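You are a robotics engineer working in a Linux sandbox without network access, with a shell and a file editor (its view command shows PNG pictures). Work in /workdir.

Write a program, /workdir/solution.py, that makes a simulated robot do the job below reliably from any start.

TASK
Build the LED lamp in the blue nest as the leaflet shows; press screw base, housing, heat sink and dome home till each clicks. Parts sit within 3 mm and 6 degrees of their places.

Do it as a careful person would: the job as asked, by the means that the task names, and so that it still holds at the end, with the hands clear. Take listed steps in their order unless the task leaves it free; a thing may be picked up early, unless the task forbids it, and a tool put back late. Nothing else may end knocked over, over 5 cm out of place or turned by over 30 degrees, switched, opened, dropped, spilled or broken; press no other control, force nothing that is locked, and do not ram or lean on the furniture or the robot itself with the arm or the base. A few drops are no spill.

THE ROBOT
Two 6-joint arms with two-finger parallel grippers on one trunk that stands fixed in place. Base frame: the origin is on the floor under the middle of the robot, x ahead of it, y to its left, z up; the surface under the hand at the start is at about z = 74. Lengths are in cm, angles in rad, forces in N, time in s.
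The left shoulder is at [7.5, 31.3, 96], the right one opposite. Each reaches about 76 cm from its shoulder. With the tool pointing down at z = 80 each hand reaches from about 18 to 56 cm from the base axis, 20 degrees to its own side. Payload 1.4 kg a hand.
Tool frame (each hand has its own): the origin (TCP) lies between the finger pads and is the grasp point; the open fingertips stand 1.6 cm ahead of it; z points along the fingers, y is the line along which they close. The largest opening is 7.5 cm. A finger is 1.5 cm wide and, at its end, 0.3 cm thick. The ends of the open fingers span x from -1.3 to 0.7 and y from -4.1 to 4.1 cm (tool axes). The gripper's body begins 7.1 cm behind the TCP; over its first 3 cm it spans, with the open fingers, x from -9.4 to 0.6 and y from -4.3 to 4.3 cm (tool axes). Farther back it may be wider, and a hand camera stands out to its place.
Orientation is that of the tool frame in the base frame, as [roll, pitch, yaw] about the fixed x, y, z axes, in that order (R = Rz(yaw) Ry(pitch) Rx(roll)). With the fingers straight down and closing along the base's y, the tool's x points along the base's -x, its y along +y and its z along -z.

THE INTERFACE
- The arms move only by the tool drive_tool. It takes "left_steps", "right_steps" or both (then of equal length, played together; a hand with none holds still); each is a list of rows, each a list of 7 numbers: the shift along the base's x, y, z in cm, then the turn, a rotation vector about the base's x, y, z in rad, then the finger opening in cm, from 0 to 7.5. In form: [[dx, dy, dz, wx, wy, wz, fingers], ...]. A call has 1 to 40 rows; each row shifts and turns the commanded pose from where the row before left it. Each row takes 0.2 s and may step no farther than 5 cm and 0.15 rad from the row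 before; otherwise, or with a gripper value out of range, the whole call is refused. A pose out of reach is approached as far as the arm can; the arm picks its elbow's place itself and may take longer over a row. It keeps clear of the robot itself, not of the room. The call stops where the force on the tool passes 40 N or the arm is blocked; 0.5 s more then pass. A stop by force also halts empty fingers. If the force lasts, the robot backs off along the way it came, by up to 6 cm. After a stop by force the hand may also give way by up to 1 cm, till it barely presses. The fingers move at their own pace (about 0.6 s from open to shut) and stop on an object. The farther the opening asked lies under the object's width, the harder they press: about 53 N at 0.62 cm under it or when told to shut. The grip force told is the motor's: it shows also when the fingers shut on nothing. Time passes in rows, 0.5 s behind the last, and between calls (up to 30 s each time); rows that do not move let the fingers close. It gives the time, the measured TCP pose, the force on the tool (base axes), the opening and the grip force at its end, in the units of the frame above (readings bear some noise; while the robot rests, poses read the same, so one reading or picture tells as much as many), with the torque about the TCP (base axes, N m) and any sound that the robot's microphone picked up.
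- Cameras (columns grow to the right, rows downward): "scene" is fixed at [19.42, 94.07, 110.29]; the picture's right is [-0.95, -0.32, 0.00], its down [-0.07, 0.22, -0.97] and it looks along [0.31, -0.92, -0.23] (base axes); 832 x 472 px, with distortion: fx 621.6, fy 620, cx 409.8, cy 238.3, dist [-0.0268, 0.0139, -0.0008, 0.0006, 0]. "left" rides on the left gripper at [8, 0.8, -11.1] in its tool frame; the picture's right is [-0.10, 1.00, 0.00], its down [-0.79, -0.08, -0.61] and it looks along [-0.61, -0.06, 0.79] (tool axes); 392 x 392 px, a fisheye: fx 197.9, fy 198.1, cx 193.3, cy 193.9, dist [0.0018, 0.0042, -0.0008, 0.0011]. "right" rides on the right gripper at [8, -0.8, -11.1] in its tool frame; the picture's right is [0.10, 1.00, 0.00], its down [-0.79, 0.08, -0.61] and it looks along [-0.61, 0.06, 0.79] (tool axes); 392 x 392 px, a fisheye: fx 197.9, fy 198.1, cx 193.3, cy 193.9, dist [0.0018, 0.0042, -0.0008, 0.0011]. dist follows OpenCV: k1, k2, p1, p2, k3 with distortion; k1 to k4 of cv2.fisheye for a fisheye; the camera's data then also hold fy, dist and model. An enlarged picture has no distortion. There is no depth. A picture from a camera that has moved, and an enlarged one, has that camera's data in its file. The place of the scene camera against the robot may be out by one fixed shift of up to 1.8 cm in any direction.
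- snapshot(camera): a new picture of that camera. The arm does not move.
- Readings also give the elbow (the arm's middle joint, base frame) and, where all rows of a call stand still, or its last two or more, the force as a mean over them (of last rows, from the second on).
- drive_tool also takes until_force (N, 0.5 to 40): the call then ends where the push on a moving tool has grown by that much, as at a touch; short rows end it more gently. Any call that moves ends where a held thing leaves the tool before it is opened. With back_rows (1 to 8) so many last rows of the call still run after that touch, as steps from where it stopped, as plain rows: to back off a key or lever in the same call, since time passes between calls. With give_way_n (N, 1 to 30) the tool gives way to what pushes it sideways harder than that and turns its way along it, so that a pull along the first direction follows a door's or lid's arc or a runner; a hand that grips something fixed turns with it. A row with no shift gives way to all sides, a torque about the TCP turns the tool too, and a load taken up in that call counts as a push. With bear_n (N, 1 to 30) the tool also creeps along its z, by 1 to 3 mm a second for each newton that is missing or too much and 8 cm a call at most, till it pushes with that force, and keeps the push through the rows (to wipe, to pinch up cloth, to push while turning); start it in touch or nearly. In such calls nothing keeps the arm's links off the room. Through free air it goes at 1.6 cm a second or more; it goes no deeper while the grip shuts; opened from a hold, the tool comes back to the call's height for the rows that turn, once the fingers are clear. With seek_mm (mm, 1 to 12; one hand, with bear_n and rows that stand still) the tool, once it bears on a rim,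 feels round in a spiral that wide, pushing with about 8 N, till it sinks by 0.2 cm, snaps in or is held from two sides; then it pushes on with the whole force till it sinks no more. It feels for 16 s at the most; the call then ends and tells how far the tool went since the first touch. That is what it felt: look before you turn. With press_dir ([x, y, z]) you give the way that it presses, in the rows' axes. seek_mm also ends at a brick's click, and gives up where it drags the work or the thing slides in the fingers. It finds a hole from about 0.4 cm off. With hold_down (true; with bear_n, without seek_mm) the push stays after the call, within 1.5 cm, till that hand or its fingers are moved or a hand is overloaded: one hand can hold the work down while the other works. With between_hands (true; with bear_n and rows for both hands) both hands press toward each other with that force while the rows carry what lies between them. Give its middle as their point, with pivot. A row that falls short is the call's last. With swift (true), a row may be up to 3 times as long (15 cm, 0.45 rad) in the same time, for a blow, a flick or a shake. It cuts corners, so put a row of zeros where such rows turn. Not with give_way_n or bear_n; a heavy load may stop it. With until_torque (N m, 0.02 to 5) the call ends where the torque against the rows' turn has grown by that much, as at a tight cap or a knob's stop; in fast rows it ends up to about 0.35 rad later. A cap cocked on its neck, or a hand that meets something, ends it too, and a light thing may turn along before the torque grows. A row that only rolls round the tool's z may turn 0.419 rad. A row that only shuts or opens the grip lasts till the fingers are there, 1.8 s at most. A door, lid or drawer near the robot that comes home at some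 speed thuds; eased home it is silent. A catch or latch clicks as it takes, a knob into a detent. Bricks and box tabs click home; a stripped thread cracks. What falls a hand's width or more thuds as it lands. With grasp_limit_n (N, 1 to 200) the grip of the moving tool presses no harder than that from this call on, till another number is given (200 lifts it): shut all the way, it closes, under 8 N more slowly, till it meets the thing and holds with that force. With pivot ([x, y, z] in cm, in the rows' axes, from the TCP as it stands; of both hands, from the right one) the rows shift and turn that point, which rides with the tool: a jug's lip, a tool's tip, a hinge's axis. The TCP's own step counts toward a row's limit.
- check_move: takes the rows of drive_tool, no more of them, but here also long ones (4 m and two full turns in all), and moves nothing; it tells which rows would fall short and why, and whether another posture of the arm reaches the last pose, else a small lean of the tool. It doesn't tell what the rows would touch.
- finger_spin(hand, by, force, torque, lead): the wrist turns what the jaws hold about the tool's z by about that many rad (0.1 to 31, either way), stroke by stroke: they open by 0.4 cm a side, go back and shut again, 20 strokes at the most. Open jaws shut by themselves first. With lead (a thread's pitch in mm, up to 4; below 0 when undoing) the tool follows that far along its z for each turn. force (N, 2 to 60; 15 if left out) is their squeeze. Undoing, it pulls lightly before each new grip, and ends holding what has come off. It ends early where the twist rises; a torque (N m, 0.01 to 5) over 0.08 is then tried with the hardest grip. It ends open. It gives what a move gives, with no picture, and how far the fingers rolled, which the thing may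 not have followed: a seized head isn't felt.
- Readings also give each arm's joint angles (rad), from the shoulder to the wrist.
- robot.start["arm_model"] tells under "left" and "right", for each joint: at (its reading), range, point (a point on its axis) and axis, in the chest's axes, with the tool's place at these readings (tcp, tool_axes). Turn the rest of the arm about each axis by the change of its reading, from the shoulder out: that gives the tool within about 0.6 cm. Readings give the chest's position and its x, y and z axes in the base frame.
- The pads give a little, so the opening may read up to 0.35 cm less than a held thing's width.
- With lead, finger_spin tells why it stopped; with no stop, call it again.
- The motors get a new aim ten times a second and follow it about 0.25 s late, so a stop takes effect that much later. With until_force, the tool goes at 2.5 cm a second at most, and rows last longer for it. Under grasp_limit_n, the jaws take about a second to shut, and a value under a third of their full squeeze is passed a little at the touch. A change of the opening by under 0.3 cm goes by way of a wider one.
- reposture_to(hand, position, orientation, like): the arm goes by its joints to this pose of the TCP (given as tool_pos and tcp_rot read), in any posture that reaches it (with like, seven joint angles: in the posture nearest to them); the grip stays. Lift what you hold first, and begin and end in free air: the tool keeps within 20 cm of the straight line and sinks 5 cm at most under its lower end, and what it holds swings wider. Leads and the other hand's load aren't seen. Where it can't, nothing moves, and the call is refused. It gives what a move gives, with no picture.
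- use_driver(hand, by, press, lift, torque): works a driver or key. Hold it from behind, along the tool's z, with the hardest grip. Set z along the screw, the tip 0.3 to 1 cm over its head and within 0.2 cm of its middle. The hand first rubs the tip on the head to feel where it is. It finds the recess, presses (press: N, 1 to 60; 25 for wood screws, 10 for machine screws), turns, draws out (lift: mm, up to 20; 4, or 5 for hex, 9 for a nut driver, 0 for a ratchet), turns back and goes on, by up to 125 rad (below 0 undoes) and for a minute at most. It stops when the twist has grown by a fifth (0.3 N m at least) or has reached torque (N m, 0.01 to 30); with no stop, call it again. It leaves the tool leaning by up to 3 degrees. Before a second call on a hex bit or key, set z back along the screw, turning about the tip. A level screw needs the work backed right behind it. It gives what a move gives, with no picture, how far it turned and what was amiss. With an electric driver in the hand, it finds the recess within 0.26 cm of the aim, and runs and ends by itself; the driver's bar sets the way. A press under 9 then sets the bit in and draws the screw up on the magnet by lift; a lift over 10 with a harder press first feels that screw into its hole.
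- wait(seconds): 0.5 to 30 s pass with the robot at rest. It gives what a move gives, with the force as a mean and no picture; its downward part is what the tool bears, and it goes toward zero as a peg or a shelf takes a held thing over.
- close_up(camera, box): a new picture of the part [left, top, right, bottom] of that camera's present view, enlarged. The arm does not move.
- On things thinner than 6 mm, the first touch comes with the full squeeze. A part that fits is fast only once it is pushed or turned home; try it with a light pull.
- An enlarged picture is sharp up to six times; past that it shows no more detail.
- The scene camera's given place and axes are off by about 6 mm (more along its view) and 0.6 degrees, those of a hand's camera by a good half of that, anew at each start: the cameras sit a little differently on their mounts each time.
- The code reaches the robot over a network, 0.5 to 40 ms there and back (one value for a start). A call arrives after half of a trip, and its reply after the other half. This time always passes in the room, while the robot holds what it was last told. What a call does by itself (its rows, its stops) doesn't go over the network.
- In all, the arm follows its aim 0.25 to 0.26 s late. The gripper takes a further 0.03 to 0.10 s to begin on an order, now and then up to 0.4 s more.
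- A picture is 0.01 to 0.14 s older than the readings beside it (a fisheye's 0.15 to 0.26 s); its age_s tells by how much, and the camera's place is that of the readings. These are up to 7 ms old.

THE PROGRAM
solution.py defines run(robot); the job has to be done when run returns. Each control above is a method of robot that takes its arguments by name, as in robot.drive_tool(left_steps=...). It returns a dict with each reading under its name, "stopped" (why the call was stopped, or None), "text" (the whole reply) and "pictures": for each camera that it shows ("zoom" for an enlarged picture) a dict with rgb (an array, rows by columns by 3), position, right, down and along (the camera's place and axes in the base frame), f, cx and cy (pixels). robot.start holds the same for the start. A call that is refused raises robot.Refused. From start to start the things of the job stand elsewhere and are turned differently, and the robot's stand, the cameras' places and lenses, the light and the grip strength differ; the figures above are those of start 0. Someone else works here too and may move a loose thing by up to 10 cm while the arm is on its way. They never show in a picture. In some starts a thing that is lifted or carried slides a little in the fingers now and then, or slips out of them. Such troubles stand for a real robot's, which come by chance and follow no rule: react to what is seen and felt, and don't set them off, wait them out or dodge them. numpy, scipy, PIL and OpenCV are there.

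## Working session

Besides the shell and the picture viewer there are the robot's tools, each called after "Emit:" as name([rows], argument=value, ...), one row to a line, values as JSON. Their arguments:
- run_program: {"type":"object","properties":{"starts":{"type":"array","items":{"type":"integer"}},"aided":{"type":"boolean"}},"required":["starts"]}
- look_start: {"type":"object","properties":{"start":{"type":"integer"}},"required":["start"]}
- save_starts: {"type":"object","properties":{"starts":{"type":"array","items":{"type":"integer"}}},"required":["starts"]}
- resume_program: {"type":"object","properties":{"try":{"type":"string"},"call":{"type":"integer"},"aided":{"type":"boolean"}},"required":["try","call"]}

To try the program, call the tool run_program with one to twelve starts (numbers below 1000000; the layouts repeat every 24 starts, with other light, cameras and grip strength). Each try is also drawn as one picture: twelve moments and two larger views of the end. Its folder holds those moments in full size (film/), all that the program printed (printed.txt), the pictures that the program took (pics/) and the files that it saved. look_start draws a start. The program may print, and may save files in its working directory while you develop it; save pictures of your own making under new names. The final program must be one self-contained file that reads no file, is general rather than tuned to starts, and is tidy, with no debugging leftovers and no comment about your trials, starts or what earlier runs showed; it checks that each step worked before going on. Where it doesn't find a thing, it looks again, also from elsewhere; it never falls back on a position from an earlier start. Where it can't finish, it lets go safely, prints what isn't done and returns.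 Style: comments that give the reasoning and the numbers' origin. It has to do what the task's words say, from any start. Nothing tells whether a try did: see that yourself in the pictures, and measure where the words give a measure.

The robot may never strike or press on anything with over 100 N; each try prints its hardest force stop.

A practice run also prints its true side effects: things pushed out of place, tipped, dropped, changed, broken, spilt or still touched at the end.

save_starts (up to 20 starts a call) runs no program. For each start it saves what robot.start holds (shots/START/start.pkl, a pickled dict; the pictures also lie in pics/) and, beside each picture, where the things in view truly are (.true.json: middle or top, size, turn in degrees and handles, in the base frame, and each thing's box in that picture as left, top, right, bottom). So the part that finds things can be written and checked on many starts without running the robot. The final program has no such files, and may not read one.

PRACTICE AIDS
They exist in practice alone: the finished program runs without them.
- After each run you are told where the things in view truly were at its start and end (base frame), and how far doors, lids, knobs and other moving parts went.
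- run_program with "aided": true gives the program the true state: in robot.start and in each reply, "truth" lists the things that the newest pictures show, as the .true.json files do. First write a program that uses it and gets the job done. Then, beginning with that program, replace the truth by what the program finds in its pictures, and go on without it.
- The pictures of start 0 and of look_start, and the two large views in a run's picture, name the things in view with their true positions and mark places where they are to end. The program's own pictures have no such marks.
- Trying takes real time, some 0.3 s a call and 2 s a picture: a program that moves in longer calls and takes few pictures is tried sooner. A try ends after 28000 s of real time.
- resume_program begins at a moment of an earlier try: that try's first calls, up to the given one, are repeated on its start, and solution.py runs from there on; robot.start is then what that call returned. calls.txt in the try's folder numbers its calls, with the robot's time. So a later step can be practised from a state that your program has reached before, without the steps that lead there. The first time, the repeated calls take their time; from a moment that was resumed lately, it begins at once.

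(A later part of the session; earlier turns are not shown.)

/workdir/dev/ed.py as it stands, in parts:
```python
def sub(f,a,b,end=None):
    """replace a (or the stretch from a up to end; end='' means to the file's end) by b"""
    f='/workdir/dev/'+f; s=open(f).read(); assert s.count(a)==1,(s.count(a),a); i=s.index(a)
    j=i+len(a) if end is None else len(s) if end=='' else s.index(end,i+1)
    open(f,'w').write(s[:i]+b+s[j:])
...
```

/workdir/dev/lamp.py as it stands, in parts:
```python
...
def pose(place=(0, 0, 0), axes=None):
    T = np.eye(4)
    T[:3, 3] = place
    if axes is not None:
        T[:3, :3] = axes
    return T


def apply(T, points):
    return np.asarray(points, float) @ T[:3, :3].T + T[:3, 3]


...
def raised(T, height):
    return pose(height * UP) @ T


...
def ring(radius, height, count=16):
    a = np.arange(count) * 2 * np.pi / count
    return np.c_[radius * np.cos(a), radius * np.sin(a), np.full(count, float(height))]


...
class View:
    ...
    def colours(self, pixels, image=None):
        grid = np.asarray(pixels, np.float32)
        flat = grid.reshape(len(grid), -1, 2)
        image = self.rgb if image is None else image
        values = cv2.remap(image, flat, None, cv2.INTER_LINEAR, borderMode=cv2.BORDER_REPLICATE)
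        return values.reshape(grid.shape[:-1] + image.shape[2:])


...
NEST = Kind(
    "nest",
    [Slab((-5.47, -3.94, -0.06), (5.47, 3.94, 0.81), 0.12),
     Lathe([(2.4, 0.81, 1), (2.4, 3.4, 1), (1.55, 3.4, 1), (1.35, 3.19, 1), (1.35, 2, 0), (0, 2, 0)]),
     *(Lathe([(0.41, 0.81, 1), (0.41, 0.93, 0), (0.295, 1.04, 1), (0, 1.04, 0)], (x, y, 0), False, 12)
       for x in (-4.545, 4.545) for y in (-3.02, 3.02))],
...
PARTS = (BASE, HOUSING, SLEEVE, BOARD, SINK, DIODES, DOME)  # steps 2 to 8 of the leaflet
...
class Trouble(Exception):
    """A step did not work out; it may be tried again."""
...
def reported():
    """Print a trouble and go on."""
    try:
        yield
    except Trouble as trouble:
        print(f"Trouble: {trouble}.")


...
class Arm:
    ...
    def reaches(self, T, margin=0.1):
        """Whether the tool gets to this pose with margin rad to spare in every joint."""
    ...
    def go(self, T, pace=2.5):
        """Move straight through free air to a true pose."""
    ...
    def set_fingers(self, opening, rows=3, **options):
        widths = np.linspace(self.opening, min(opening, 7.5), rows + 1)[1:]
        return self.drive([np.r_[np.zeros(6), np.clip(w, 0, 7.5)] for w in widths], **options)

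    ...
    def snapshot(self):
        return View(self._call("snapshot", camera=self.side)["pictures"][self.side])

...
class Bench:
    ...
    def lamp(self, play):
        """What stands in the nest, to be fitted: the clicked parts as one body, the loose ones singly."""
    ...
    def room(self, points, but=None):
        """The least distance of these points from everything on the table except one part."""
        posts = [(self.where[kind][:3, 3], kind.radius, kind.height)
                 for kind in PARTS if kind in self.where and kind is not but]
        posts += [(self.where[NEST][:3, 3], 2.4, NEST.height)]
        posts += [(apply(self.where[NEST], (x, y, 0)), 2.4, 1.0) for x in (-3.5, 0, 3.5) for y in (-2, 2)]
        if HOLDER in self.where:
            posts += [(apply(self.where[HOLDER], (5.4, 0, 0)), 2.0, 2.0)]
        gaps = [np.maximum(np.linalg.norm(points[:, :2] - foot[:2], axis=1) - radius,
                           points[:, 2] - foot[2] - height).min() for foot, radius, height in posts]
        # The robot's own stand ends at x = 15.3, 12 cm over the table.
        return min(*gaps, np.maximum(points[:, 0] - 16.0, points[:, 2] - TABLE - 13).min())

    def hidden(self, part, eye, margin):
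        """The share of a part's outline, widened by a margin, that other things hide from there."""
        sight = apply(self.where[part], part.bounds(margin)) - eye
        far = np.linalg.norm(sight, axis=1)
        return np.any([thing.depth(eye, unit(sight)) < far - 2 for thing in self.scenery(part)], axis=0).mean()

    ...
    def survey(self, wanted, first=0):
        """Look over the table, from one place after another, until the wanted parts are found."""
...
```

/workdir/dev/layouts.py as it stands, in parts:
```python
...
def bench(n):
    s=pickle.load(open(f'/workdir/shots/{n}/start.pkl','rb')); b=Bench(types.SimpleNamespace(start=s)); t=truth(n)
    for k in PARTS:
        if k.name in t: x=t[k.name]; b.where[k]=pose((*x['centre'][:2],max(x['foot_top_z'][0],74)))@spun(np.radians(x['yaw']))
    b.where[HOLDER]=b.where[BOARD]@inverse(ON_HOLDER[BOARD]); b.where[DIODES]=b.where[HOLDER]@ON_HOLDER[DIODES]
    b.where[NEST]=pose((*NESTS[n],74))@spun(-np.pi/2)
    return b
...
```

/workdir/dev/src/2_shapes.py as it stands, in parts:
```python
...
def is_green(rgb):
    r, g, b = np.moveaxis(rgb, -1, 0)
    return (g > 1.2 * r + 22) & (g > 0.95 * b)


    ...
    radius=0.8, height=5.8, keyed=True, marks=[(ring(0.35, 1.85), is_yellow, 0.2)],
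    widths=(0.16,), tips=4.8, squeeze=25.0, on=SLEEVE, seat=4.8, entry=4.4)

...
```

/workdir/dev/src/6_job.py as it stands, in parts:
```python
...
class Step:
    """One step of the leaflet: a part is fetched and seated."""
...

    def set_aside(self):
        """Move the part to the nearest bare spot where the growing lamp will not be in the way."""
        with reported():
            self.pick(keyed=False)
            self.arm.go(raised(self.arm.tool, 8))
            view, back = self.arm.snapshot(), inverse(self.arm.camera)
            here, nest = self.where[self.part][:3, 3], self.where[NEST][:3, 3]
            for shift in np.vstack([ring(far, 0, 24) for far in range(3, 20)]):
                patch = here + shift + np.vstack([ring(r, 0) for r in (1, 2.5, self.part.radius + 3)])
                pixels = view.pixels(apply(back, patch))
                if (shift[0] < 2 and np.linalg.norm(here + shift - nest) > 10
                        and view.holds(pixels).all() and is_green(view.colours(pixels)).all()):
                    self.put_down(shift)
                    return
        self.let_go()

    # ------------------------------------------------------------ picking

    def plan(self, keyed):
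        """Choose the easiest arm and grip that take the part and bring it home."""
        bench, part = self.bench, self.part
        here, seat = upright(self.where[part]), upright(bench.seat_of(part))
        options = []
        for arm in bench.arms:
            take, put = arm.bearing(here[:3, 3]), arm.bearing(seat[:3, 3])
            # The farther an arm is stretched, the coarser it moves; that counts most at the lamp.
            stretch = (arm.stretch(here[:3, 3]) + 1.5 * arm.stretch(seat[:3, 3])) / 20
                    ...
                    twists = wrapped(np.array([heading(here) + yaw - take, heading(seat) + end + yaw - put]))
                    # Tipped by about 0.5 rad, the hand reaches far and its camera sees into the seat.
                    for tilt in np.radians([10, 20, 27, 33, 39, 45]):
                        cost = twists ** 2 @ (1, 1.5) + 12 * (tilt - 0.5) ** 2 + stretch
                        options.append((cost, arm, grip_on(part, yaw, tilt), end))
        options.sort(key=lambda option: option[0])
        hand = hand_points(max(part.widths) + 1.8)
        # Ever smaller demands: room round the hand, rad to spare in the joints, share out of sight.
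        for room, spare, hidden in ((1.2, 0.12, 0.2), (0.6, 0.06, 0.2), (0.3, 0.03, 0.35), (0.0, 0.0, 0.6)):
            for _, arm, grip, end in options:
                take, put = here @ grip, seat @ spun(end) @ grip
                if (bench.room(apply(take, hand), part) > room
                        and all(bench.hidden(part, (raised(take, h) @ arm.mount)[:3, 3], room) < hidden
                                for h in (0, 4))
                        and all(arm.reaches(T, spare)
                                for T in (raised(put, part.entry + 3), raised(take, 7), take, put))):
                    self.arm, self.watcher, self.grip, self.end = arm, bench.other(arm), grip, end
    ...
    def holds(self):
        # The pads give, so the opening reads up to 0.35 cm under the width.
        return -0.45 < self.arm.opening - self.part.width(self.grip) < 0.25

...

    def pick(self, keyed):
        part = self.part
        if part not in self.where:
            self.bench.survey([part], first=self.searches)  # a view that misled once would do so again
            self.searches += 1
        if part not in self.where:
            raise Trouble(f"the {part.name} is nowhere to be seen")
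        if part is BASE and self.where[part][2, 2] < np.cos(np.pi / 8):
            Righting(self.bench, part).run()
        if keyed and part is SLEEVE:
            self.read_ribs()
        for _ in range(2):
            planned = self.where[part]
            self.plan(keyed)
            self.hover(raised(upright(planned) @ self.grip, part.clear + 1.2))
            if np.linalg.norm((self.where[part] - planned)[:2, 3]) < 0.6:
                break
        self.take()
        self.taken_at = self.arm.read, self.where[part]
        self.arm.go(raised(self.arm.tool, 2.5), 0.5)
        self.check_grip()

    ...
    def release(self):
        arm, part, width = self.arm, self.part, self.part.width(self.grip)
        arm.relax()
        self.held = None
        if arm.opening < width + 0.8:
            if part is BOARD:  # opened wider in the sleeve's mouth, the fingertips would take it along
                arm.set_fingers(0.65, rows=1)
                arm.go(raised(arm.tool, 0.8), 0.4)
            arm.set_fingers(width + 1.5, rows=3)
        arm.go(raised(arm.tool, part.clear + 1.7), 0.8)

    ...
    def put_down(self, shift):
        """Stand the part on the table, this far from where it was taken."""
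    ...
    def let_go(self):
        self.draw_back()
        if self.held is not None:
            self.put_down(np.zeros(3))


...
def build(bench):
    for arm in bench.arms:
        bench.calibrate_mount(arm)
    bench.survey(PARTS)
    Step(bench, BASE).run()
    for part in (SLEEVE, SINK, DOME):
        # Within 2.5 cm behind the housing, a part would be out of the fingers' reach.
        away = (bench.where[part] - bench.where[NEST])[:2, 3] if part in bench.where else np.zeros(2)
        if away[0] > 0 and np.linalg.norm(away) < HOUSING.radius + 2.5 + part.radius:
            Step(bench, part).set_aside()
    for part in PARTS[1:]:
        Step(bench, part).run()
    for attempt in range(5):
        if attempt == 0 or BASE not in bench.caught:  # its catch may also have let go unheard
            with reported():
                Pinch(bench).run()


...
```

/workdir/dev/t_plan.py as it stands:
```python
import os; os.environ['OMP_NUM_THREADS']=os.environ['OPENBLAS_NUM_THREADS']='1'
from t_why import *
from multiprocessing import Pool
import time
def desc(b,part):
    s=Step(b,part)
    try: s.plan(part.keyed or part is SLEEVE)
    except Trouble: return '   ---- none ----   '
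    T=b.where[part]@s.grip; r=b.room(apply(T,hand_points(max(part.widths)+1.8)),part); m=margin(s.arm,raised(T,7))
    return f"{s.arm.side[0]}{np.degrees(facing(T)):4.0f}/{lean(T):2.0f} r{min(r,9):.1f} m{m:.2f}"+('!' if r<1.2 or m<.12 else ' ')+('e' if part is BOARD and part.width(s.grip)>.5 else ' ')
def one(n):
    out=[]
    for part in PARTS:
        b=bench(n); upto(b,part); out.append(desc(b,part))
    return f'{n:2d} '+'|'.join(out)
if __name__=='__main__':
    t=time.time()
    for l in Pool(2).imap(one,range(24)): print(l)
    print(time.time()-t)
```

```bash
cd /workdir/dev; python3 - <<'E'
from ed import *
sub(J,"    def set_aside(self):","    # ------------------------------------------------------------ picking" and '''    def set_aside(self):
        """If the growing lamp would bar the way to the part, move the part to the nearest bare spot."""
        for _ in range(3):
            with reported():
                self.locate()
                if not self.bench.behind_lamp(self.where[self.part][:3, 3], self.part.radius):
                    return
                self.pick(keyed=False)
                self.put_down(self.bare_spot())
                return
            self.let_go()

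    def bare_spot(self):
        """The least shift from where the part was taken that leaves 3 cm of bare table round it."""
        self.arm.go(raised(self.arm.tool, 5))
        view, back, radius = self.arm.snapshot(), inverse(self.arm.camera), self.part.radius
        for shift in np.vstack([ring(far, 0, 24) for far in range(3, 26)]):
            place = self.where[self.part][:3, 3] + shift
            pixels = view.pixels(apply(back, place + np.vstack([ring(r, 0) for r in (1, 2.5, radius + 3)])))
            if (shift[0] < 2 and not self.bench.behind_lamp(place, radius + 2)
                    and view.holds(pixels).all() and is_green(view.colours(pixels)).all()
                    and self.arm.reaches(pose(shift) @ self.arm.tool)):
                return shift
        raise Trouble(f"there is no bare spot for the {self.part.name}")

''',end="    # ------------------------------------------------------------ picking")
sub(J,'''    def pick(self, keyed):
        part = self.part
        if part not in self.where:
            self.bench.survey([part], first=self.searches)  # a view that misled once would do so again
            self.searches += 1
        if part not in self.where:
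            raise Trouble(f"the {part.name} is nowhere to be seen")
''','''    def locate(self):
        if self.part not in self.where:
            self.bench.survey([self.part], first=self.searches)  # a view that misled once would do so again
            self.searches += 1
        if self.part not in self.where:
            raise Trouble(f"the {self.part.name} is nowhere to be seen")

    def pick(self, keyed):
        part = self.part
        self.locate()
''')
sub(J,'''        # Within 2.5 cm behind the housing''','''        Step(bench, part).set_aside()
''',end="    for part in PARTS[1:]:")
sub(J,"arm.set_fingers(0.65, rows=1)","arm.set_fingers(width + 0.5, rows=1)")
sub(J,"(0.3, 0.03, 0.35), (0.0, 0.0, 0.6)):","(0.3, 0.03, 0.35), (-0.2, 0, 0.6)):")
sub(S,"widths=(0.16,), tips=4.8","widths=(0.16, 0.8), tips=4.8")
sub(B,'''        posts += [(self.where[NEST][:3, 3], 2.4, NEST.height)]
''','''        # The lamp gets a wider berth, as a light touch may topple it.
        posts += [(self.where[kind][:3, 3], kind.radius + 0.4, kind.height + 0.4) for kind in self.done[1:]]
        posts += [(self.where[NEST][:3, 3], 2.4, NEST.height)]
''')
sub(B,'''    def hidden(self, part''','''    def behind_lamp(self, place, radius):
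        """Whether a thing here could only be gripped with the tipped hand's body against the lamp."""
        return np.linalg.norm(place[:2] - self.where[NEST][:2, 3] - (6.5, 0)) < radius + 5.5

    def hidden(self, part''')
E
./build.sh full; python3 names.py; cat ed.py; sed -n 44,72p src/6_job.py; tail -32 src/6_job.py; python3 t_plan.py
```

```text
undefined set()
unused []
long []
def sub(f,a,b,end=None):
    """replace a (or the stretch from a up to end; end='' means to the file's end) by b"""
    f='/workdir/dev/'+f; s=open(f).read(); assert s.count(a)==1,(s.count(a),a); i=s.index(a)
    j=i+len(a) if end is None else len(s) if end=='' else s.index(end,i+1)
    open(f,'w').write(s[:i]+b+s[j:])
V,S,A,F,B,J=('src/'+n+'.py' for n in ('1_vision','2_shapes','3_arm','4_find','5_bench','6_job'))
        self.let_go()
        raise Trouble(f"the {self.part.name} could not be seated")

    def set_aside(self):
        """If the growing lamp would bar the way to the part, move the part to the nearest bare spot."""
        for _ in range(3):
            with reported():
                self.locate()
                if not self.bench.behind_lamp(self.where[self.part][:3, 3], self.part.radius):
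                    return
                self.pick(keyed=False)
                self.put_down(self.bare_spot())
                return
            self.let_go()

    def bare_spot(self):
        """The least shift from where the part was taken that leaves 3 cm of bare table round it."""
        self.arm.go(raised(self.arm.tool, 5))
        view, back, radius = self.arm.snapshot(), inverse(self.arm.camera), self.part.radius
        for shift in np.vstack([ring(far, 0, 24) for far in range(3, 26)]):
            place = self.where[self.part][:3, 3] + shift
            pixels = view.pixels(apply(back, place + np.vstack([ring(r, 0) for r in (1, 2.5, radius + 3)])))
            if (shift[0] < 2 and not self.bench.behind_lamp(place, radius + 2)
                    and view.holds(pixels).all() and is_green(view.colours(pixels)).all()
                    and self.arm.reaches(pose(shift) @ self.arm.tool)):
                return shift
        raise Trouble(f"there is no bare spot for the {self.part.name}")

    # ------------------------------------------------------------ picking
            arm.go(self.fingertips_at(arm, 4, 5), 0.5)
            arm.go(self.fingertips_at(arm, 9, 12))
            arm.open_wide()


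def build(bench):
    for arm in bench.arms:
        bench.calibrate_mount(arm)
    bench.survey(PARTS)
    Step(bench, BASE).run()
    for part in (SLEEVE, SINK, DOME):
        Step(bench, part).set_aside()
    for part in PARTS[1:]:
        Step(bench, part).run()
    for attempt in range(5):
        if attempt == 0 or BASE not in bench.caught:  # its catch may also have let go unheard
            with reported():
                Pinch(bench).run()


def run(robot):
    bench = Bench(robot)
    with reported():
        build(bench)
    for arm in bench.arms:
        with reported():
            bench.park(arm)
    undone = [part.name for part in PARTS if part not in (bench.caught if part.clicks else bench.done)]
    if undone:
        print(f"Not fitted, or not heard to click home: {', '.join(undone)}.")
    else:
        print("The lamp is built; screw base, housing, heat sink and dome are home.")
 0 l -31/27 r1.8 m0.30  |l -22/27 r2.0 m0.30  |   ---- none ----   |l -20/27 r2.7 m0.30 e|l -48/27 r5.6 m0.30  |l -20/27 r5.3 m0.30  |r  19/27 r8.3 m0.30  
 1 l -64/27 r1.5 m0.30  |r   7/27 r4.5 m0.30  |r -46/27 r5.5 m0.30  |l -13/27 r2.7 m0.30 e|r  50/27 r3.0 m0.30  |l -13/27 r5.3 m0.30  |r  65/27 r2.1 m0.30  
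 2 r  34/27 r2.2 m0.30  |r  20/27 r5.5 m0.30  |l -54/33 r2.1 m0.22  |l  -8/27 r2.7 m0.30 e|r  46/27 r3.1 m0.30  |l  -8/27 r5.3 m0.30  |l -34/27 r3.0 m0.30  
 3 l -31/27 r3.8 m0.30  |r  17/27 r2.9 m0.30  |r  58/27 r3.2 m0.30  |l -33/27 r2.7 m0.30 e|r  27/27 r4.1 m0.30  |l -33/27 r5.3 m0.30  |r   8/27 r6.2 m0.30  
 4 l -22/39 r1.0 m0.18! |l -27/27 r3.4 m0.30  |l -48/27 r4.1 m0.12  |l -11/27 r2.7 m0.30 e|r  27/33 r7.3 m0.30  |l -11/27 r5.3 m0.30  |   ---- none ----   
 5 l -48/27 r1.4 m0.30  |r  26/27 r4.8 m0.30  |l -36/27 r1.8 m0.16  |l  -9/27 r2.7 m0.30 e|r  41/27 r1.3 m0.30  |l  -9/27 r5.3 m0.30  |l -36/27 r3.4 m0.30  
 6 l -41/27 r1.3 m0.24  |l -13/27 r4.9 m0.12  |r  37/33 r9.0 m0.30  |l  27/27 r2.7 m0.30 e|l -34/27 r2.7 m0.30  |l  27/27 r5.3 m0.30  |l -19/45 r1.4 m0.22  
 7 r  11/27 r3.7 m0.30  |r  10/27 r5.5 m0.30  |l -69/27 r4.7 m0.30  |l -28/27 r2.7 m0.30 e|r  23/27 r2.9 m0.30  |l -28/27 r5.3 m0.30  |l -48/27 r2.7 m0.30  
 8 l  -6/27 r2.8 m0.30  |r  37/27 r4.9 m0.30  |r  74/39 r2.0 m0.16  |l   1/27 r2.7 m0.30 e|r  15/27 r2.1 m0.30  |l   1/27 r5.3 m0.30  |r  27/27 r3.0 m0.30  
 9 r  36/27 r2.3 m0.30  |l -23/27 r4.5 m0.28  |r  -2/27 r4.1 m0.30  |l -17/39 r2.7 m0.30 e|r  12/27 r4.9 m0.30  |l -17/33 r5.3 m0.30  |r -10/27 r9.0 m0.30  
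10 l -22/33 r3.2 m0.12  |r  26/39 r2.2 m0.12  |r   7/27 r2.0 m0.30  |l -29/27 r2.7 m0.30 e|r  22/27 r3.3 m0.30  |l -29/27 r5.3 m0.30  |r  18/27 r6.6 m0.30  
11 r  39/27 r1.5 m0.30  |r   5/27 r1.8 m0.30  |r  25/27 r9.0 m0.30  |r  33/27 r2.7 m0.24 e|l -26/27 r3.1 m0.30  |l -57/27 r5.9 m0.30  |r   0/27 r1.5 m0.30  
12 l -28/27 r0.7 m0.20! |l -26/27 r8.1 m0.30  |r  30/27 r3.7 m0.30  |l -21/27 r2.7 m0.30 e|r  20/27 r2.3 m0.28  |l -21/27 r5.3 m0.30  |r  34/27 r4.6 m0.30  
13 r  22/39 r1.0 m0.12! |r  21/27 r2.0 m0.30  |r  62/27 r4.3 m0.30  |l  12/27 r2.7 m0.30 e|r  -0/27 r4.0 m0.30  |l  12/27 r5.3 m0.30  |r  16/27 r7.4 m0.30  
14 l -13/27 r3.2 m0.30  |r  15/33 r3.2 m0.16  |r  70/27 r7.6 m0.30  |l -20/27 r2.7 m0.30 e|l -46/27 r4.2 m0.30  |l -20/27 r5.3 m0.30  |l -12/27 r2.7 m0.22  
15 r  37/27 r2.7 m0.30  |r  23/27 r3.6 m0.30  |r  56/27 r8.6 m0.30  |l  36/27 r2.7 m0.30 e|r  23/27 r5.7 m0.30  |l  36/27 r5.3 m0.30  |l -29/20 r0.0 m0.22! 
16 l -48/27 r2.5 m0.30  |l -38/27 r1.7 m0.30  |l -55/27 r2.4 m0.30  |l   2/27 r2.7 m0.30 e|r  24/27 r1.7 m0.30  |l   2/27 r5.3 m0.30  |l -46/27 r3.4 m0.30  
17 l -34/27 r5.2 m0.30  |l -26/33 r2.3 m0.18  |l -64/27 r4.2 m0.30  |l  23/27 r2.7 m0.30 e|r  10/27 r4.2 m0.30  |l  23/27 r5.3 m0.30  |r  20/27 r2.9 m0.30  
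18 r  26/27 r2.5 m0.30  |l -36/27 r6.0 m0.30  |r  18/27 r7.5 m0.30  |l -16/27 r2.7 m0.30 e|r  18/27 r3.7 m0.30  |l -16/27 r5.3 m0.30  |l -77/45 r-0.1 m0.18! 
19 l   8/27 r4.2 m0.30  |l -41/27 r2.0 m0.30  |l -34/27 r1.3 m0.30  |l  -1/27 r2.7 m0.30 e|r  15/27 r9.0 m0.30  |l  -1/27 r5.3 m0.30  |l -50/27 r2.2 m0.30  
20 l -16/27 r4.5 m0.30  |r  45/27 r4.2 m0.30  |r  -6/27 r4.5 m0.30  |l -10/27 r2.7 m0.30 e|r  25/27 r3.0 m0.16  |l -10/27 r5.3 m0.30  |r  19/27 r4.4 m0.30  
21 l   9/27 r4.3 m0.30  |l -26/27 r4.2 m0.30  |l -10/27 r2.6 m0.30  |l -13/27 r2.7 m0.30 e|r  18/27 r7.0 m0.26  |l -13/27 r5.3 m0.30  |l -23/27 r0.7 m0.06! 
22 r  12/27 r3.5 m0.30  |r  53/27 r3.0 m0.30  |r  32/27 r7.2 m0.30  |r  37/39 r2.7 m0.22 e|r  22/27 r2.5 m0.22  |l -53/27 r6.1 m0.30  |r -15/27 r8.6 m0.30  
23 l -23/27 r1.3 m0.30  |l -32/27 r2.7 m0.22  |r  60/27 r1.4 m0.30  |l  11/27 r2.7 m0.30 e|r  29/27 r4.4 m0.30  |l  11/27 r5.3 m0.30  |r  13/27 r9.0 m0.24  
12.464487791061401
```

Emit:
run_program(starts=[36,37,39,42,44,45,47,240,244,245,248,251], aided=true)

```text
start 36: the program ran to its end; ended at 771 s after 714 calls; force stops 0; side effects: none; picture: runs/061_start36/film.png
truly, at the start (base frame, cm): driver sleeve middle [46.8, -15.2, 76.2], turned -92.0 degrees; driver board middle [56.5, 15.9, 77.7], turned -111.0 degrees; diode board middle [58.4, 20.8, 76.3], turned -111.0 degrees; screw base middle [56.3, 3.3, 75.3], turned -53.0 degrees; lamp housing middle [38.9, 13.8, 76.1], turned 41.0 degrees; heat sink middle [57.6, -11.4, 75.0], turned 94.0 degrees; diffuser dome middle [40.7, -7.0, 75.9], turned -100.0 degrees
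truly, at the end (base frame, cm): driver sleeve middle [51.1, 0.0, 81.0], turned -84.0 degrees; driver board middle [51.1, 0.1, 81.7], turned -86.0 degrees; diode board middle [51.0, 0.0, 84.1], turned -86.0 degrees; screw base middle [51.0, 0.0, 77.3], turned -17.0 degrees; lamp housing middle [51.0, 0.0, 79.9], turned 36.0 degrees; heat sink middle [51.0, 0.0, 82.5], turned 113.0 degrees; diffuser dome middle [51.0, 0.0, 84.8], turned -95.0 degrees; parts holder middle [56.5, 15.9, 75.0], turned -111.0 degrees
Trouble: the tipped screw base is not where it was seen.
Trouble: there is no way to reach the tipped screw base.
The lamp is built; screw base, housing, heat sink and dome are home.
real 1223s cpu 151s done 7

start 37: the program ran to its end; ended at 782 s after 793 calls; force stops 0; side effects: none; picture: runs/061_start37/film.png
truly, at the start (base frame, cm): driver sleeve middle [55.9, -19.0, 76.2], turned -31.0 degrees; driver board middle [52.3, 16.9, 77.7], turned -78.0 degrees; diode board middle [51.3, 22.0, 76.3], turned -78.0 degrees; screw base middle [65.5, -6.4, 75.3], turned -95.0 degrees; lamp housing middle [53.7, -11.8, 76.1], turned 98.0 degrees; heat sink middle [53.0, -30.3, 75.0], turned -56.0 degrees; diffuser dome middle [44.3, -19.3, 75.9], turned -3.0 degrees; parts holder middle [52.3, 16.9, 75.0], turned -78.0 degrees
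truly, at the end (base frame, cm): driver sleeve middle [51.0, 0.0, 81.0], turned -88.0 degrees; driver board middle [51.0, 0.0, 81.7], turned -88.0 degrees; diode board middle [51.1, 0.0, 84.1], turned -89.0 degrees; screw base middle [51.0, 0.0, 77.3], turned -71.0 degrees; lamp housing middle [51.0, 0.0, 79.9], turned 111.0 degrees; heat sink middle [51.0, 0.0, 82.5], turned -21.0 degrees; diffuser dome middle [51.0, 0.0, 84.8], turned 17.0 degrees; parts holder middle [52.3, 16.9, 75.0], turned -78.0 degrees
Trouble: the screw base is not where it was seen.
The lamp is built; screw base, housing, heat sink and dome are home.
real 1136s cpu 77s done 7

start 39: the program ran to its end; ended at 669 s after 679 calls; force stops 0; side effects: none; picture: runs/061_start39/film.png
truly, at the start (base frame, cm): driver sleeve middle [56.6, -24.8, 76.2], turned 144.0 degrees; driver board middle [48.1, 24.1, 77.7], turned -54.0 degrees; diode board middle [45.0, 28.3, 76.3], turned -54.0 degrees; screw base middle [35.9, -7.8, 75.3], turned -48.0 degrees; lamp housing middle [34.6, -17.7, 76.1], turned -89.0 degrees; heat sink middle [47.1, -12.3, 75.0], turned -167.0 degrees; diffuser dome middle [53.4, 4.0, 75.9], turned 129.0 degrees; parts holder middle [48.1, 24.1, 75.0], turned -54.0 degrees; leaflet middle [71.2, -0.7, 87.3], turned -86.0 degrees
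truly, at the end (base frame, cm): driver sleeve middle [46.0, 5.0, 81.0], turned -90.0 degrees; driver board middle [46.0, 5.0, 81.7], turned -90.0 degrees; diode board middle [46.0, 5.0, 84.1], turned -91.0 degrees; screw base middle [46.0, 5.0, 77.3], turned -40.0 degrees; lamp housing middle [46.0, 5.0, 79.9], turned -67.0 degrees; heat sink middle [46.0, 5.0, 82.5], turned -151.0 degrees; diffuser dome middle [46.0, 5.0, 84.8], turned 124.0 degrees; parts holder middle [48.1, 24.1, 75.0], turned -54.0 degrees
Trouble: there is no bare spot for the diffuser dome.
Trouble: there is no bare spot for the diffuser dome.
Trouble: there is no bare spot for the diffuser dome.
Trouble: the driver board is not where it was seen.
The lamp is built; screw base, housing, heat sink and dome are home.
real 984s cpu 55s done 7

start 42: the program ran to its end; ended at 653 s after 662 calls; force stops 0; side effects: none; picture: runs/061_start42/film.png
truly, at the start (base frame, cm): driver sleeve middle [42.0, -18.5, 76.2], turned -98.0 degrees; driver board middle [52.9, 17.7, 77.7], turned -106.0 degrees; diode board middle [54.3, 22.7, 76.3], turned -106.0 degrees; screw base middle [45.1, -11.1, 75.3], turned 104.0 degrees; lamp housing middle [38.4, 6.1, 76.1], turned -135.0 degrees; heat sink middle [54.2, -14.0, 75.0], turned -3.0 degrees; diffuser dome middle [59.3, 2.8, 75.9], turned 154.0 degrees
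truly, at the end (base frame, cm): diode board middle [50.9, -0.1, 84.0], turned -90.0 degrees; screw base middle [51.0, 0.0, 77.3], turned 108.0 degrees; lamp housing middle [51.0, 0.0, 79.9], turned -135.0 degrees; heat sink middle [51.0, 0.0, 82.5], turned 12.0 degrees; diffuser dome middle [59.1, 2.7, 75.9], turned 154.0 degrees; parts holder middle [52.9, 17.7, 75.0], turned -106.0 degrees
Trouble: there is no bare spot for the diffuser dome.
Trouble: there is no bare spot for the diffuser dome.
Trouble: there is no bare spot for the diffuser dome.
Trouble: there is no way to reach the diffuser dome.
Trouble: there is no way to reach the diffuser dome.
Trouble: there is no way to reach the diffuser dome.
Trouble: there is no way to reach the diffuser dome.
Trouble: there is no way to reach the diffuser dome.
Trouble: there is no way to reach the diffuser dome.
Trouble: there is no way to reach the diffuser dome.
Trouble: there is no way to reach the diffuser dome.
Trouble: there is no way to reach the diffuser dome.
Trouble: there is no way to reach the diffuser dome.
Trouble: the diffuser dome could not be seated.
Not fitted, or not heard to click home: screw base, diffuser dome.
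real 999s cpu 81s done 6

start 44: the program ran to its end; ended at 1416 s after 2496 calls; force stops 0; side effects: none; picture: runs/061_start44/film.png
truly, at the start (base frame, cm): driver sleeve middle [42.0, -14.3, 76.2], turned -148.0 degrees; driver board middle [50.3, 21.0, 77.7], turned -100.0 degrees; diode board middle [51.2, 26.1, 76.3], turned -100.0 degrees; screw base middle [35.9, 21.6, 75.3], turned 23.0 degrees; lamp housing middle [33.8, -2.0, 76.1], turned -175.0 degrees; heat sink middle [58.9, -5.8, 75.0], turned -66.0 degrees; diffuser dome middle [51.0, -14.9, 75.9], turned 37.0 degrees; parts holder middle [50.3, 21.0, 75.0], turned -100.0 degrees; leaflet middle [76.5, -9.1, 87.3], turned -88.0 degrees
truly, at the end (base frame, cm): driver sleeve middle [45.5, 0.8, 81.5], turned -154.0 degrees; driver board middle [45.6, 0.8, 81.4], turned -155.0 degrees; diode board middle [51.2, 26.1, 76.3], turned -100.0 degrees; screw base middle [46.0, 0.0, 77.4], turned -58.0 degrees; lamp housing middle [46.0, 0.0, 80.0], turned 115.0 degrees; heat sink middle [58.3, -5.6, 75.0], turned -67.0 degrees; diffuser dome middle [51.0, -14.9, 75.9], turned 37.0 degrees; parts holder middle [50.3, 21.0, 75.0], turned -100.0 degrees
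Trouble: the right arm fell short.
Trouble: the heat sink does not go in.
Trouble: the heat sink does not go in.
Trouble: the heat sink does not go in.
Trouble: the heat sink does not go in.
Trouble: the heat sink does not go in.
Trouble: the heat sink does not go in.
Trouble: the heat sink does not go in.
Trouble: the heat sink does not go in.
Trouble: the heat sink does not go in.
Trouble: the heat sink could not be seated.
Not fitted, or not heard to click home: screw base, heat sink, diode board, diffuser dome.
real 3183s cpu 306s done 4

start 45: the program ran to its end; ended at 665 s after 828 calls; force stops 0; side effects: none; picture: runs/061_start45/film.png
truly, at the start (base frame, cm): driver sleeve middle [41.2, 0.1, 76.2], turned 124.0 degrees; driver board middle [53.7, 24.7, 77.7], turned -103.0 degrees; diode board middle [54.8, 29.7, 76.3], turned -103.0 degrees; screw base middle [35.8, 34.7, 75.3], turned 54.0 degrees; lamp housing middle [43.0, 11.8, 76.1], turned 83.0 degrees; heat sink middle [59.3, -13.1, 75.0], turned -160.0 degrees; diffuser dome middle [61.0, 6.6, 75.9], turned 177.0 degrees
truly, at the end (base frame, cm): driver sleeve middle [55.0, -4.4, 75.0], turned -59.0 degrees; driver board middle [56.1, -3.8, 74.9], turned 121.0 degrees; diode board middle [59.2, -4.8, 74.5], turned 171.0 degrees; screw base middle [46.4, -7.4, 75.4], turned -90.0 degrees; lamp housing middle [48.8, -6.6, 76.2], turned -67.0 degrees; heat sink middle [51.2, -5.8, 76.9], turned 100.0 degrees; diffuser dome middle [62.1, 13.7, 75.9], turned 176.0 degrees; parts holder middle [53.7, 24.7, 75.0], turned -103.0 degrees
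Trouble: the diode board does not go in.
Trouble: the left arm fell short.
Trouble: the diffuser dome is not to be made out at the lamp.
Trouble: the diffuser dome is not to be made out at the lamp.
Trouble: the diffuser dome is not to be made out at the lamp.
Trouble: the diffuser dome is not to be made out at the lamp.
Trouble: the diffuser dome is not to be made out at the lamp.
Trouble: the diffuser dome is not to be made out at the lamp.
Trouble: the diffuser dome is not to be made out at the lamp.
Trouble: the diffuser dome is not to be made out at the lamp.
Trouble: the diffuser dome is not to be made out at the lamp.
Trouble: the diffuser dome could not be seated.
Not fitted, or not heard to click home: screw base, diffuser dome.
real 1162s cpu 93s done 6

start 47: the program ran to its end; ended at 529 s after 559 calls; force stops 0; side effects: none; picture: runs/061_start47/film.png
truly, at the start (base frame, cm): driver sleeve middle [40.9, -0.5, 76.2], turned -63.0 degrees; driver board middle [52.9, 22.4, 77.7], turned -79.0 degrees; diode board middle [51.8, 27.5, 76.3], turned -79.0 degrees; screw base middle [43.6, 14.4, 75.3], turned 0.0 degrees; lamp housing middle [53.8, 0.3, 76.1], turned -165.0 degrees; heat sink middle [35.0, -14.2, 75.0], turned -166.0 degrees; diffuser dome middle [61.2, -17.6, 75.9], turned 128.0 degrees; parts holder middle [52.9, 22.4, 75.0], turned -79.0 degrees
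truly, at the end (base frame, cm): driver sleeve middle [46.0, 5.0, 81.0], turned -94.0 degrees; driver board middle [46.0, 5.1, 81.7], turned -94.0 degrees; diode board middle [46.0, 5.0, 84.1], turned -95.0 degrees; screw base middle [46.0, 5.0, 77.3], turned -13.0 degrees; lamp housing middle [46.0, 5.0, 79.9], turned -168.0 degrees; heat sink middle [46.0, 5.0, 82.5], turned -157.0 degrees; diffuser dome middle [46.0, 5.0, 84.8], turned 153.0 degrees; parts holder middle [52.9, 22.2, 75.0], turned -79.0 degrees
The lamp is built; screw base, housing, heat sink and dome are home.
real 852s cpu 53s done 7

start 240: the program ran to its end; ended at 589 s after 615 calls; force stops 0; side effects: none; picture: runs/061_start240/film.png
truly, at the start (base frame, cm): driver sleeve middle [56.1, 6.1, 76.2], turned -142.0 degrees; driver board middle [52.2, 27.2, 77.7], turned -110.0 degrees; diode board middle [53.9, 32.1, 76.3], turned -110.0 degrees; screw base middle [32.2, 14.1, 75.3], turned 134.0 degrees; lamp housing middle [46.1, 13.4, 76.1], turned 85.0 degrees; heat sink middle [37.6, -4.6, 75.0], turned -111.0 degrees; diffuser dome middle [44.8, -16.3, 75.9], turned -89.0 degrees; parts holder middle [52.2, 27.2, 75.0], turned -110.0 degrees
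truly, at the end (base frame, cm): driver sleeve middle [51.0, 5.0, 81.0], turned -86.0 degrees; screw base middle [51.0, 5.0, 77.3], turned 139.0 degrees; lamp housing middle [51.0, 5.0, 79.9], turned 83.0 degrees; heat sink middle [51.0, 5.0, 82.5], turned -89.0 degrees; diffuser dome middle [51.0, 5.0, 84.8], turned -69.0 degrees; parts holder middle [52.2, 27.2, 75.0], turned -110.0 degrees
The lamp is built; screw base, housing, heat sink and dome are home.
real 940s cpu 54s done 7

start 244: the program ran to its end; ended at 653 s after 650 calls; force stops 0; side effects: none; picture: runs/061_start244/film.png
truly, at the start (base frame, cm): driver sleeve middle [52.2, -5.6, 76.2], turned -127.0 degrees; driver board middle [45.6, 32.3, 77.7], turned -101.0 degrees; diode board middle [46.6, 37.4, 76.3], turned -101.0 degrees; screw base middle [64.2, 6.4, 75.3], turned -175.0 degrees; lamp housing middle [40.6, 12.1, 76.1], turned 91.0 degrees; heat sink middle [38.6, -13.6, 75.0], turned 59.0 degrees; diffuser dome middle [57.7, 6.1, 75.9], turned 18.0 degrees; parts holder middle [45.6, 32.3, 75.0], turned -101.0 degrees
truly, at the end (base frame, cm): driver sleeve middle [50.9, 10.0, 81.0], turned -88.0 degrees; screw base middle [51.0, 10.0, 77.3], turned -176.0 degrees; lamp housing middle [51.0, 10.0, 79.9], turned 93.0 degrees; heat sink middle [51.0, 10.0, 82.5], turned 73.0 degrees; diffuser dome middle [51.0, 10.0, 84.8], turned 34.0 degrees; parts holder middle [45.6, 32.3, 75.0], turned -101.0 degrees
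Trouble: there is no bare spot for the diffuser dome.
Trouble: there is no bare spot for the diffuser dome.
The lamp is built; screw base, housing, heat sink and dome are home.
real 943s cpu 51s done 7

start 245: the program ran to its end; ended at 555 s after 569 calls; force stops 0; side effects: none; picture: runs/061_start245/film.png
truly, at the start (base frame, cm): driver sleeve middle [57.8, 4.6, 76.2], turned 119.0 degrees; driver board middle [49.2, 25.3, 77.7], turned -99.0 degrees; diode board middle [50.1, 30.5, 76.3], turned -99.0 degrees; screw base middle [31.0, 2.5, 75.3], turned 7.0 degrees; lamp housing middle [46.6, -9.8, 76.1], turned 3.0 degrees; heat sink middle [30.4, -8.6, 75.0], turned 0.0 degrees; diffuser dome middle [34.4, 9.5, 75.9], turned 63.0 degrees; parts holder middle [49.2, 25.3, 75.0], turned -99.0 degrees
truly, at the end (base frame, cm): driver sleeve middle [46.0, 5.0, 81.0], turned 90.0 degrees; screw base middle [46.0, 5.0, 77.3], turned 21.0 degrees; lamp housing middle [46.0, 5.0, 79.9], turned 14.0 degrees; heat sink middle [46.0, 5.0, 82.5], turned -2.0 degrees; diffuser dome middle [46.0, 5.0, 84.8], turned 66.0 degrees; parts holder middle [49.2, 25.3, 75.0], turned -99.0 degrees
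The lamp is built; screw base, housing, heat sink and dome are home.
real 869s cpu 51s done 7

start 248: the program ran to its end; ended at 628 s after 621 calls; force stops 0; side effects: none; picture: runs/061_start248/film.png
truly, at the start (base frame, cm): driver sleeve middle [55.2, 3.8, 76.2], turned -13.0 degrees; driver board middle [49.0, 24.4, 77.7], turned -90.0 degrees; diode board middle [49.0, 29.6, 76.3], turned -90.0 degrees; screw base middle [56.4, 24.3, 75.3], turned 88.0 degrees; lamp housing middle [34.6, -8.5, 76.1], turned 50.0 degrees; heat sink middle [54.0, -17.3, 75.0], turned -99.0 degrees; diffuser dome middle [47.6, -8.5, 75.9], turned 100.0 degrees; parts holder middle [49.0, 24.4, 75.0], turned -90.0 degrees; leaflet middle [76.9, 6.0, 87.3], turned -77.0 degrees
truly, at the end (base frame, cm): driver sleeve middle [46.0, 5.0, 81.0], turned -86.0 degrees; screw base middle [46.0, 5.0, 77.3], turned 66.0 degrees; lamp housing middle [46.0, 5.0, 79.9], turned 58.0 degrees; heat sink middle [46.0, 5.0, 82.5], turned -68.0 degrees; diffuser dome middle [46.0, 5.0, 84.8], turned 119.0 degrees; parts holder middle [49.0, 24.4, 75.0], turned -90.0 degrees
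Trouble: the fingers get no good hold of the driver sleeve.
The lamp is built; screw base, housing, heat sink and dome are home.
real 919s cpu 49s done 7

start 251: the program ran to its end; ended at 656 s after 656 calls; force stops 0; side effects: none; picture: runs/061_start251/film.png
truly, at the start (base frame, cm): driver sleeve middle [53.2, -33.8, 76.2], turned -72.0 degrees; driver board middle [35.1, 15.6, 77.7], turned -57.0 degrees; diode board middle [32.2, 19.9, 76.3], turned -57.0 degrees; screw base middle [31.0, -16.4, 75.3], turned -35.0 degrees; lamp housing middle [54.1, -25.9, 76.1], turned 111.0 degrees; heat sink middle [53.2, 6.9, 75.0], turned 127.0 degrees; diffuser dome middle [54.8, -11.8, 75.9], turned -88.0 degrees; parts holder middle [35.1, 15.6, 75.0], turned -57.0 degrees
truly, at the end (base frame, cm): driver sleeve middle [46.0, -5.0, 81.0], turned -88.0 degrees; diode board middle [46.0, -5.0, 84.1], turned -88.0 degrees; screw base middle [46.0, -5.0, 77.3], turned -50.0 degrees; lamp housing middle [46.0, -5.0, 79.9], turned 141.0 degrees; heat sink middle [46.0, -5.0, 82.5], turned 140.0 degrees; diffuser dome middle [46.0, -5.0, 84.8], turned -73.0 degrees; parts holder middle [35.1, 15.5, 75.0], turned -57.0 degrees
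Trouble: the right arm was stopped: stopped in row 5 (right hand): the held thing left the tool; the commanded pose is now the measured one.
Trouble: the heat sink has slipped out of the fingers.
Trouble: the fingers get no good hold of the heat sink.
The lamp is built; screw base, housing, heat sink and dome are home.
real 995s cpu 57s done 7
```

```bash
cd /workdir; ls; ls dev; ls runs | tail -30; wc -l dev/src/*
```

```text
dev
pics
runs
shots
solution.py
start0
__pycache__
atcall.py
build.sh
cal1.py
debug.py
debug_023.py
ed.py
exps.py
exps_old.py
fa.py
fr.py
fr2.py
handview.py
helds.py
hs.py
ja.py
kin.py
lamp.py
lamp_023.py
last.sh
layouts.py
leads.py
lib0.py
models.py
mont.py
names.py
perview.py
picsheet.py
pinch.py
planmap.py
plot.py
qa.py
sa.py
seg.sh
show.py
slv.py
src
src_015
src_023
src_050
src_058
st.sh
summ.py
t_a.py
t_b.py
t_board.py
t_c.py
t_h.py
t_map.py
t_plan.py
t_search.py
t_tab.py
t_why.py
thold.py
tmount.py
tools.py
tprior.py
w.sh
which
yaws.py
zs.py
058_start222
058_start223
058_start224
058_start225
058_start226
058_start227
059_start12
059_start13
059_start14
059_start15
059_start16
059_start17
059_start18
059_start19
059_start20
059_start21
059_start22
059_start23
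061_start240
061_start244
061_start245
061_start248
061_start251
061_start36
061_start37
061_start39
061_start42
061_start44
061_start45
061_start47
   18 dev/src/0_head.py
  418 dev/src/1_vision.py
  199 dev/src/2_shapes.py
  216 dev/src/3_arm.py
  123 dev/src/4_find.py
  250 dev/src/5_bench.py
  663 dev/src/6_job.py
 1887 total
```

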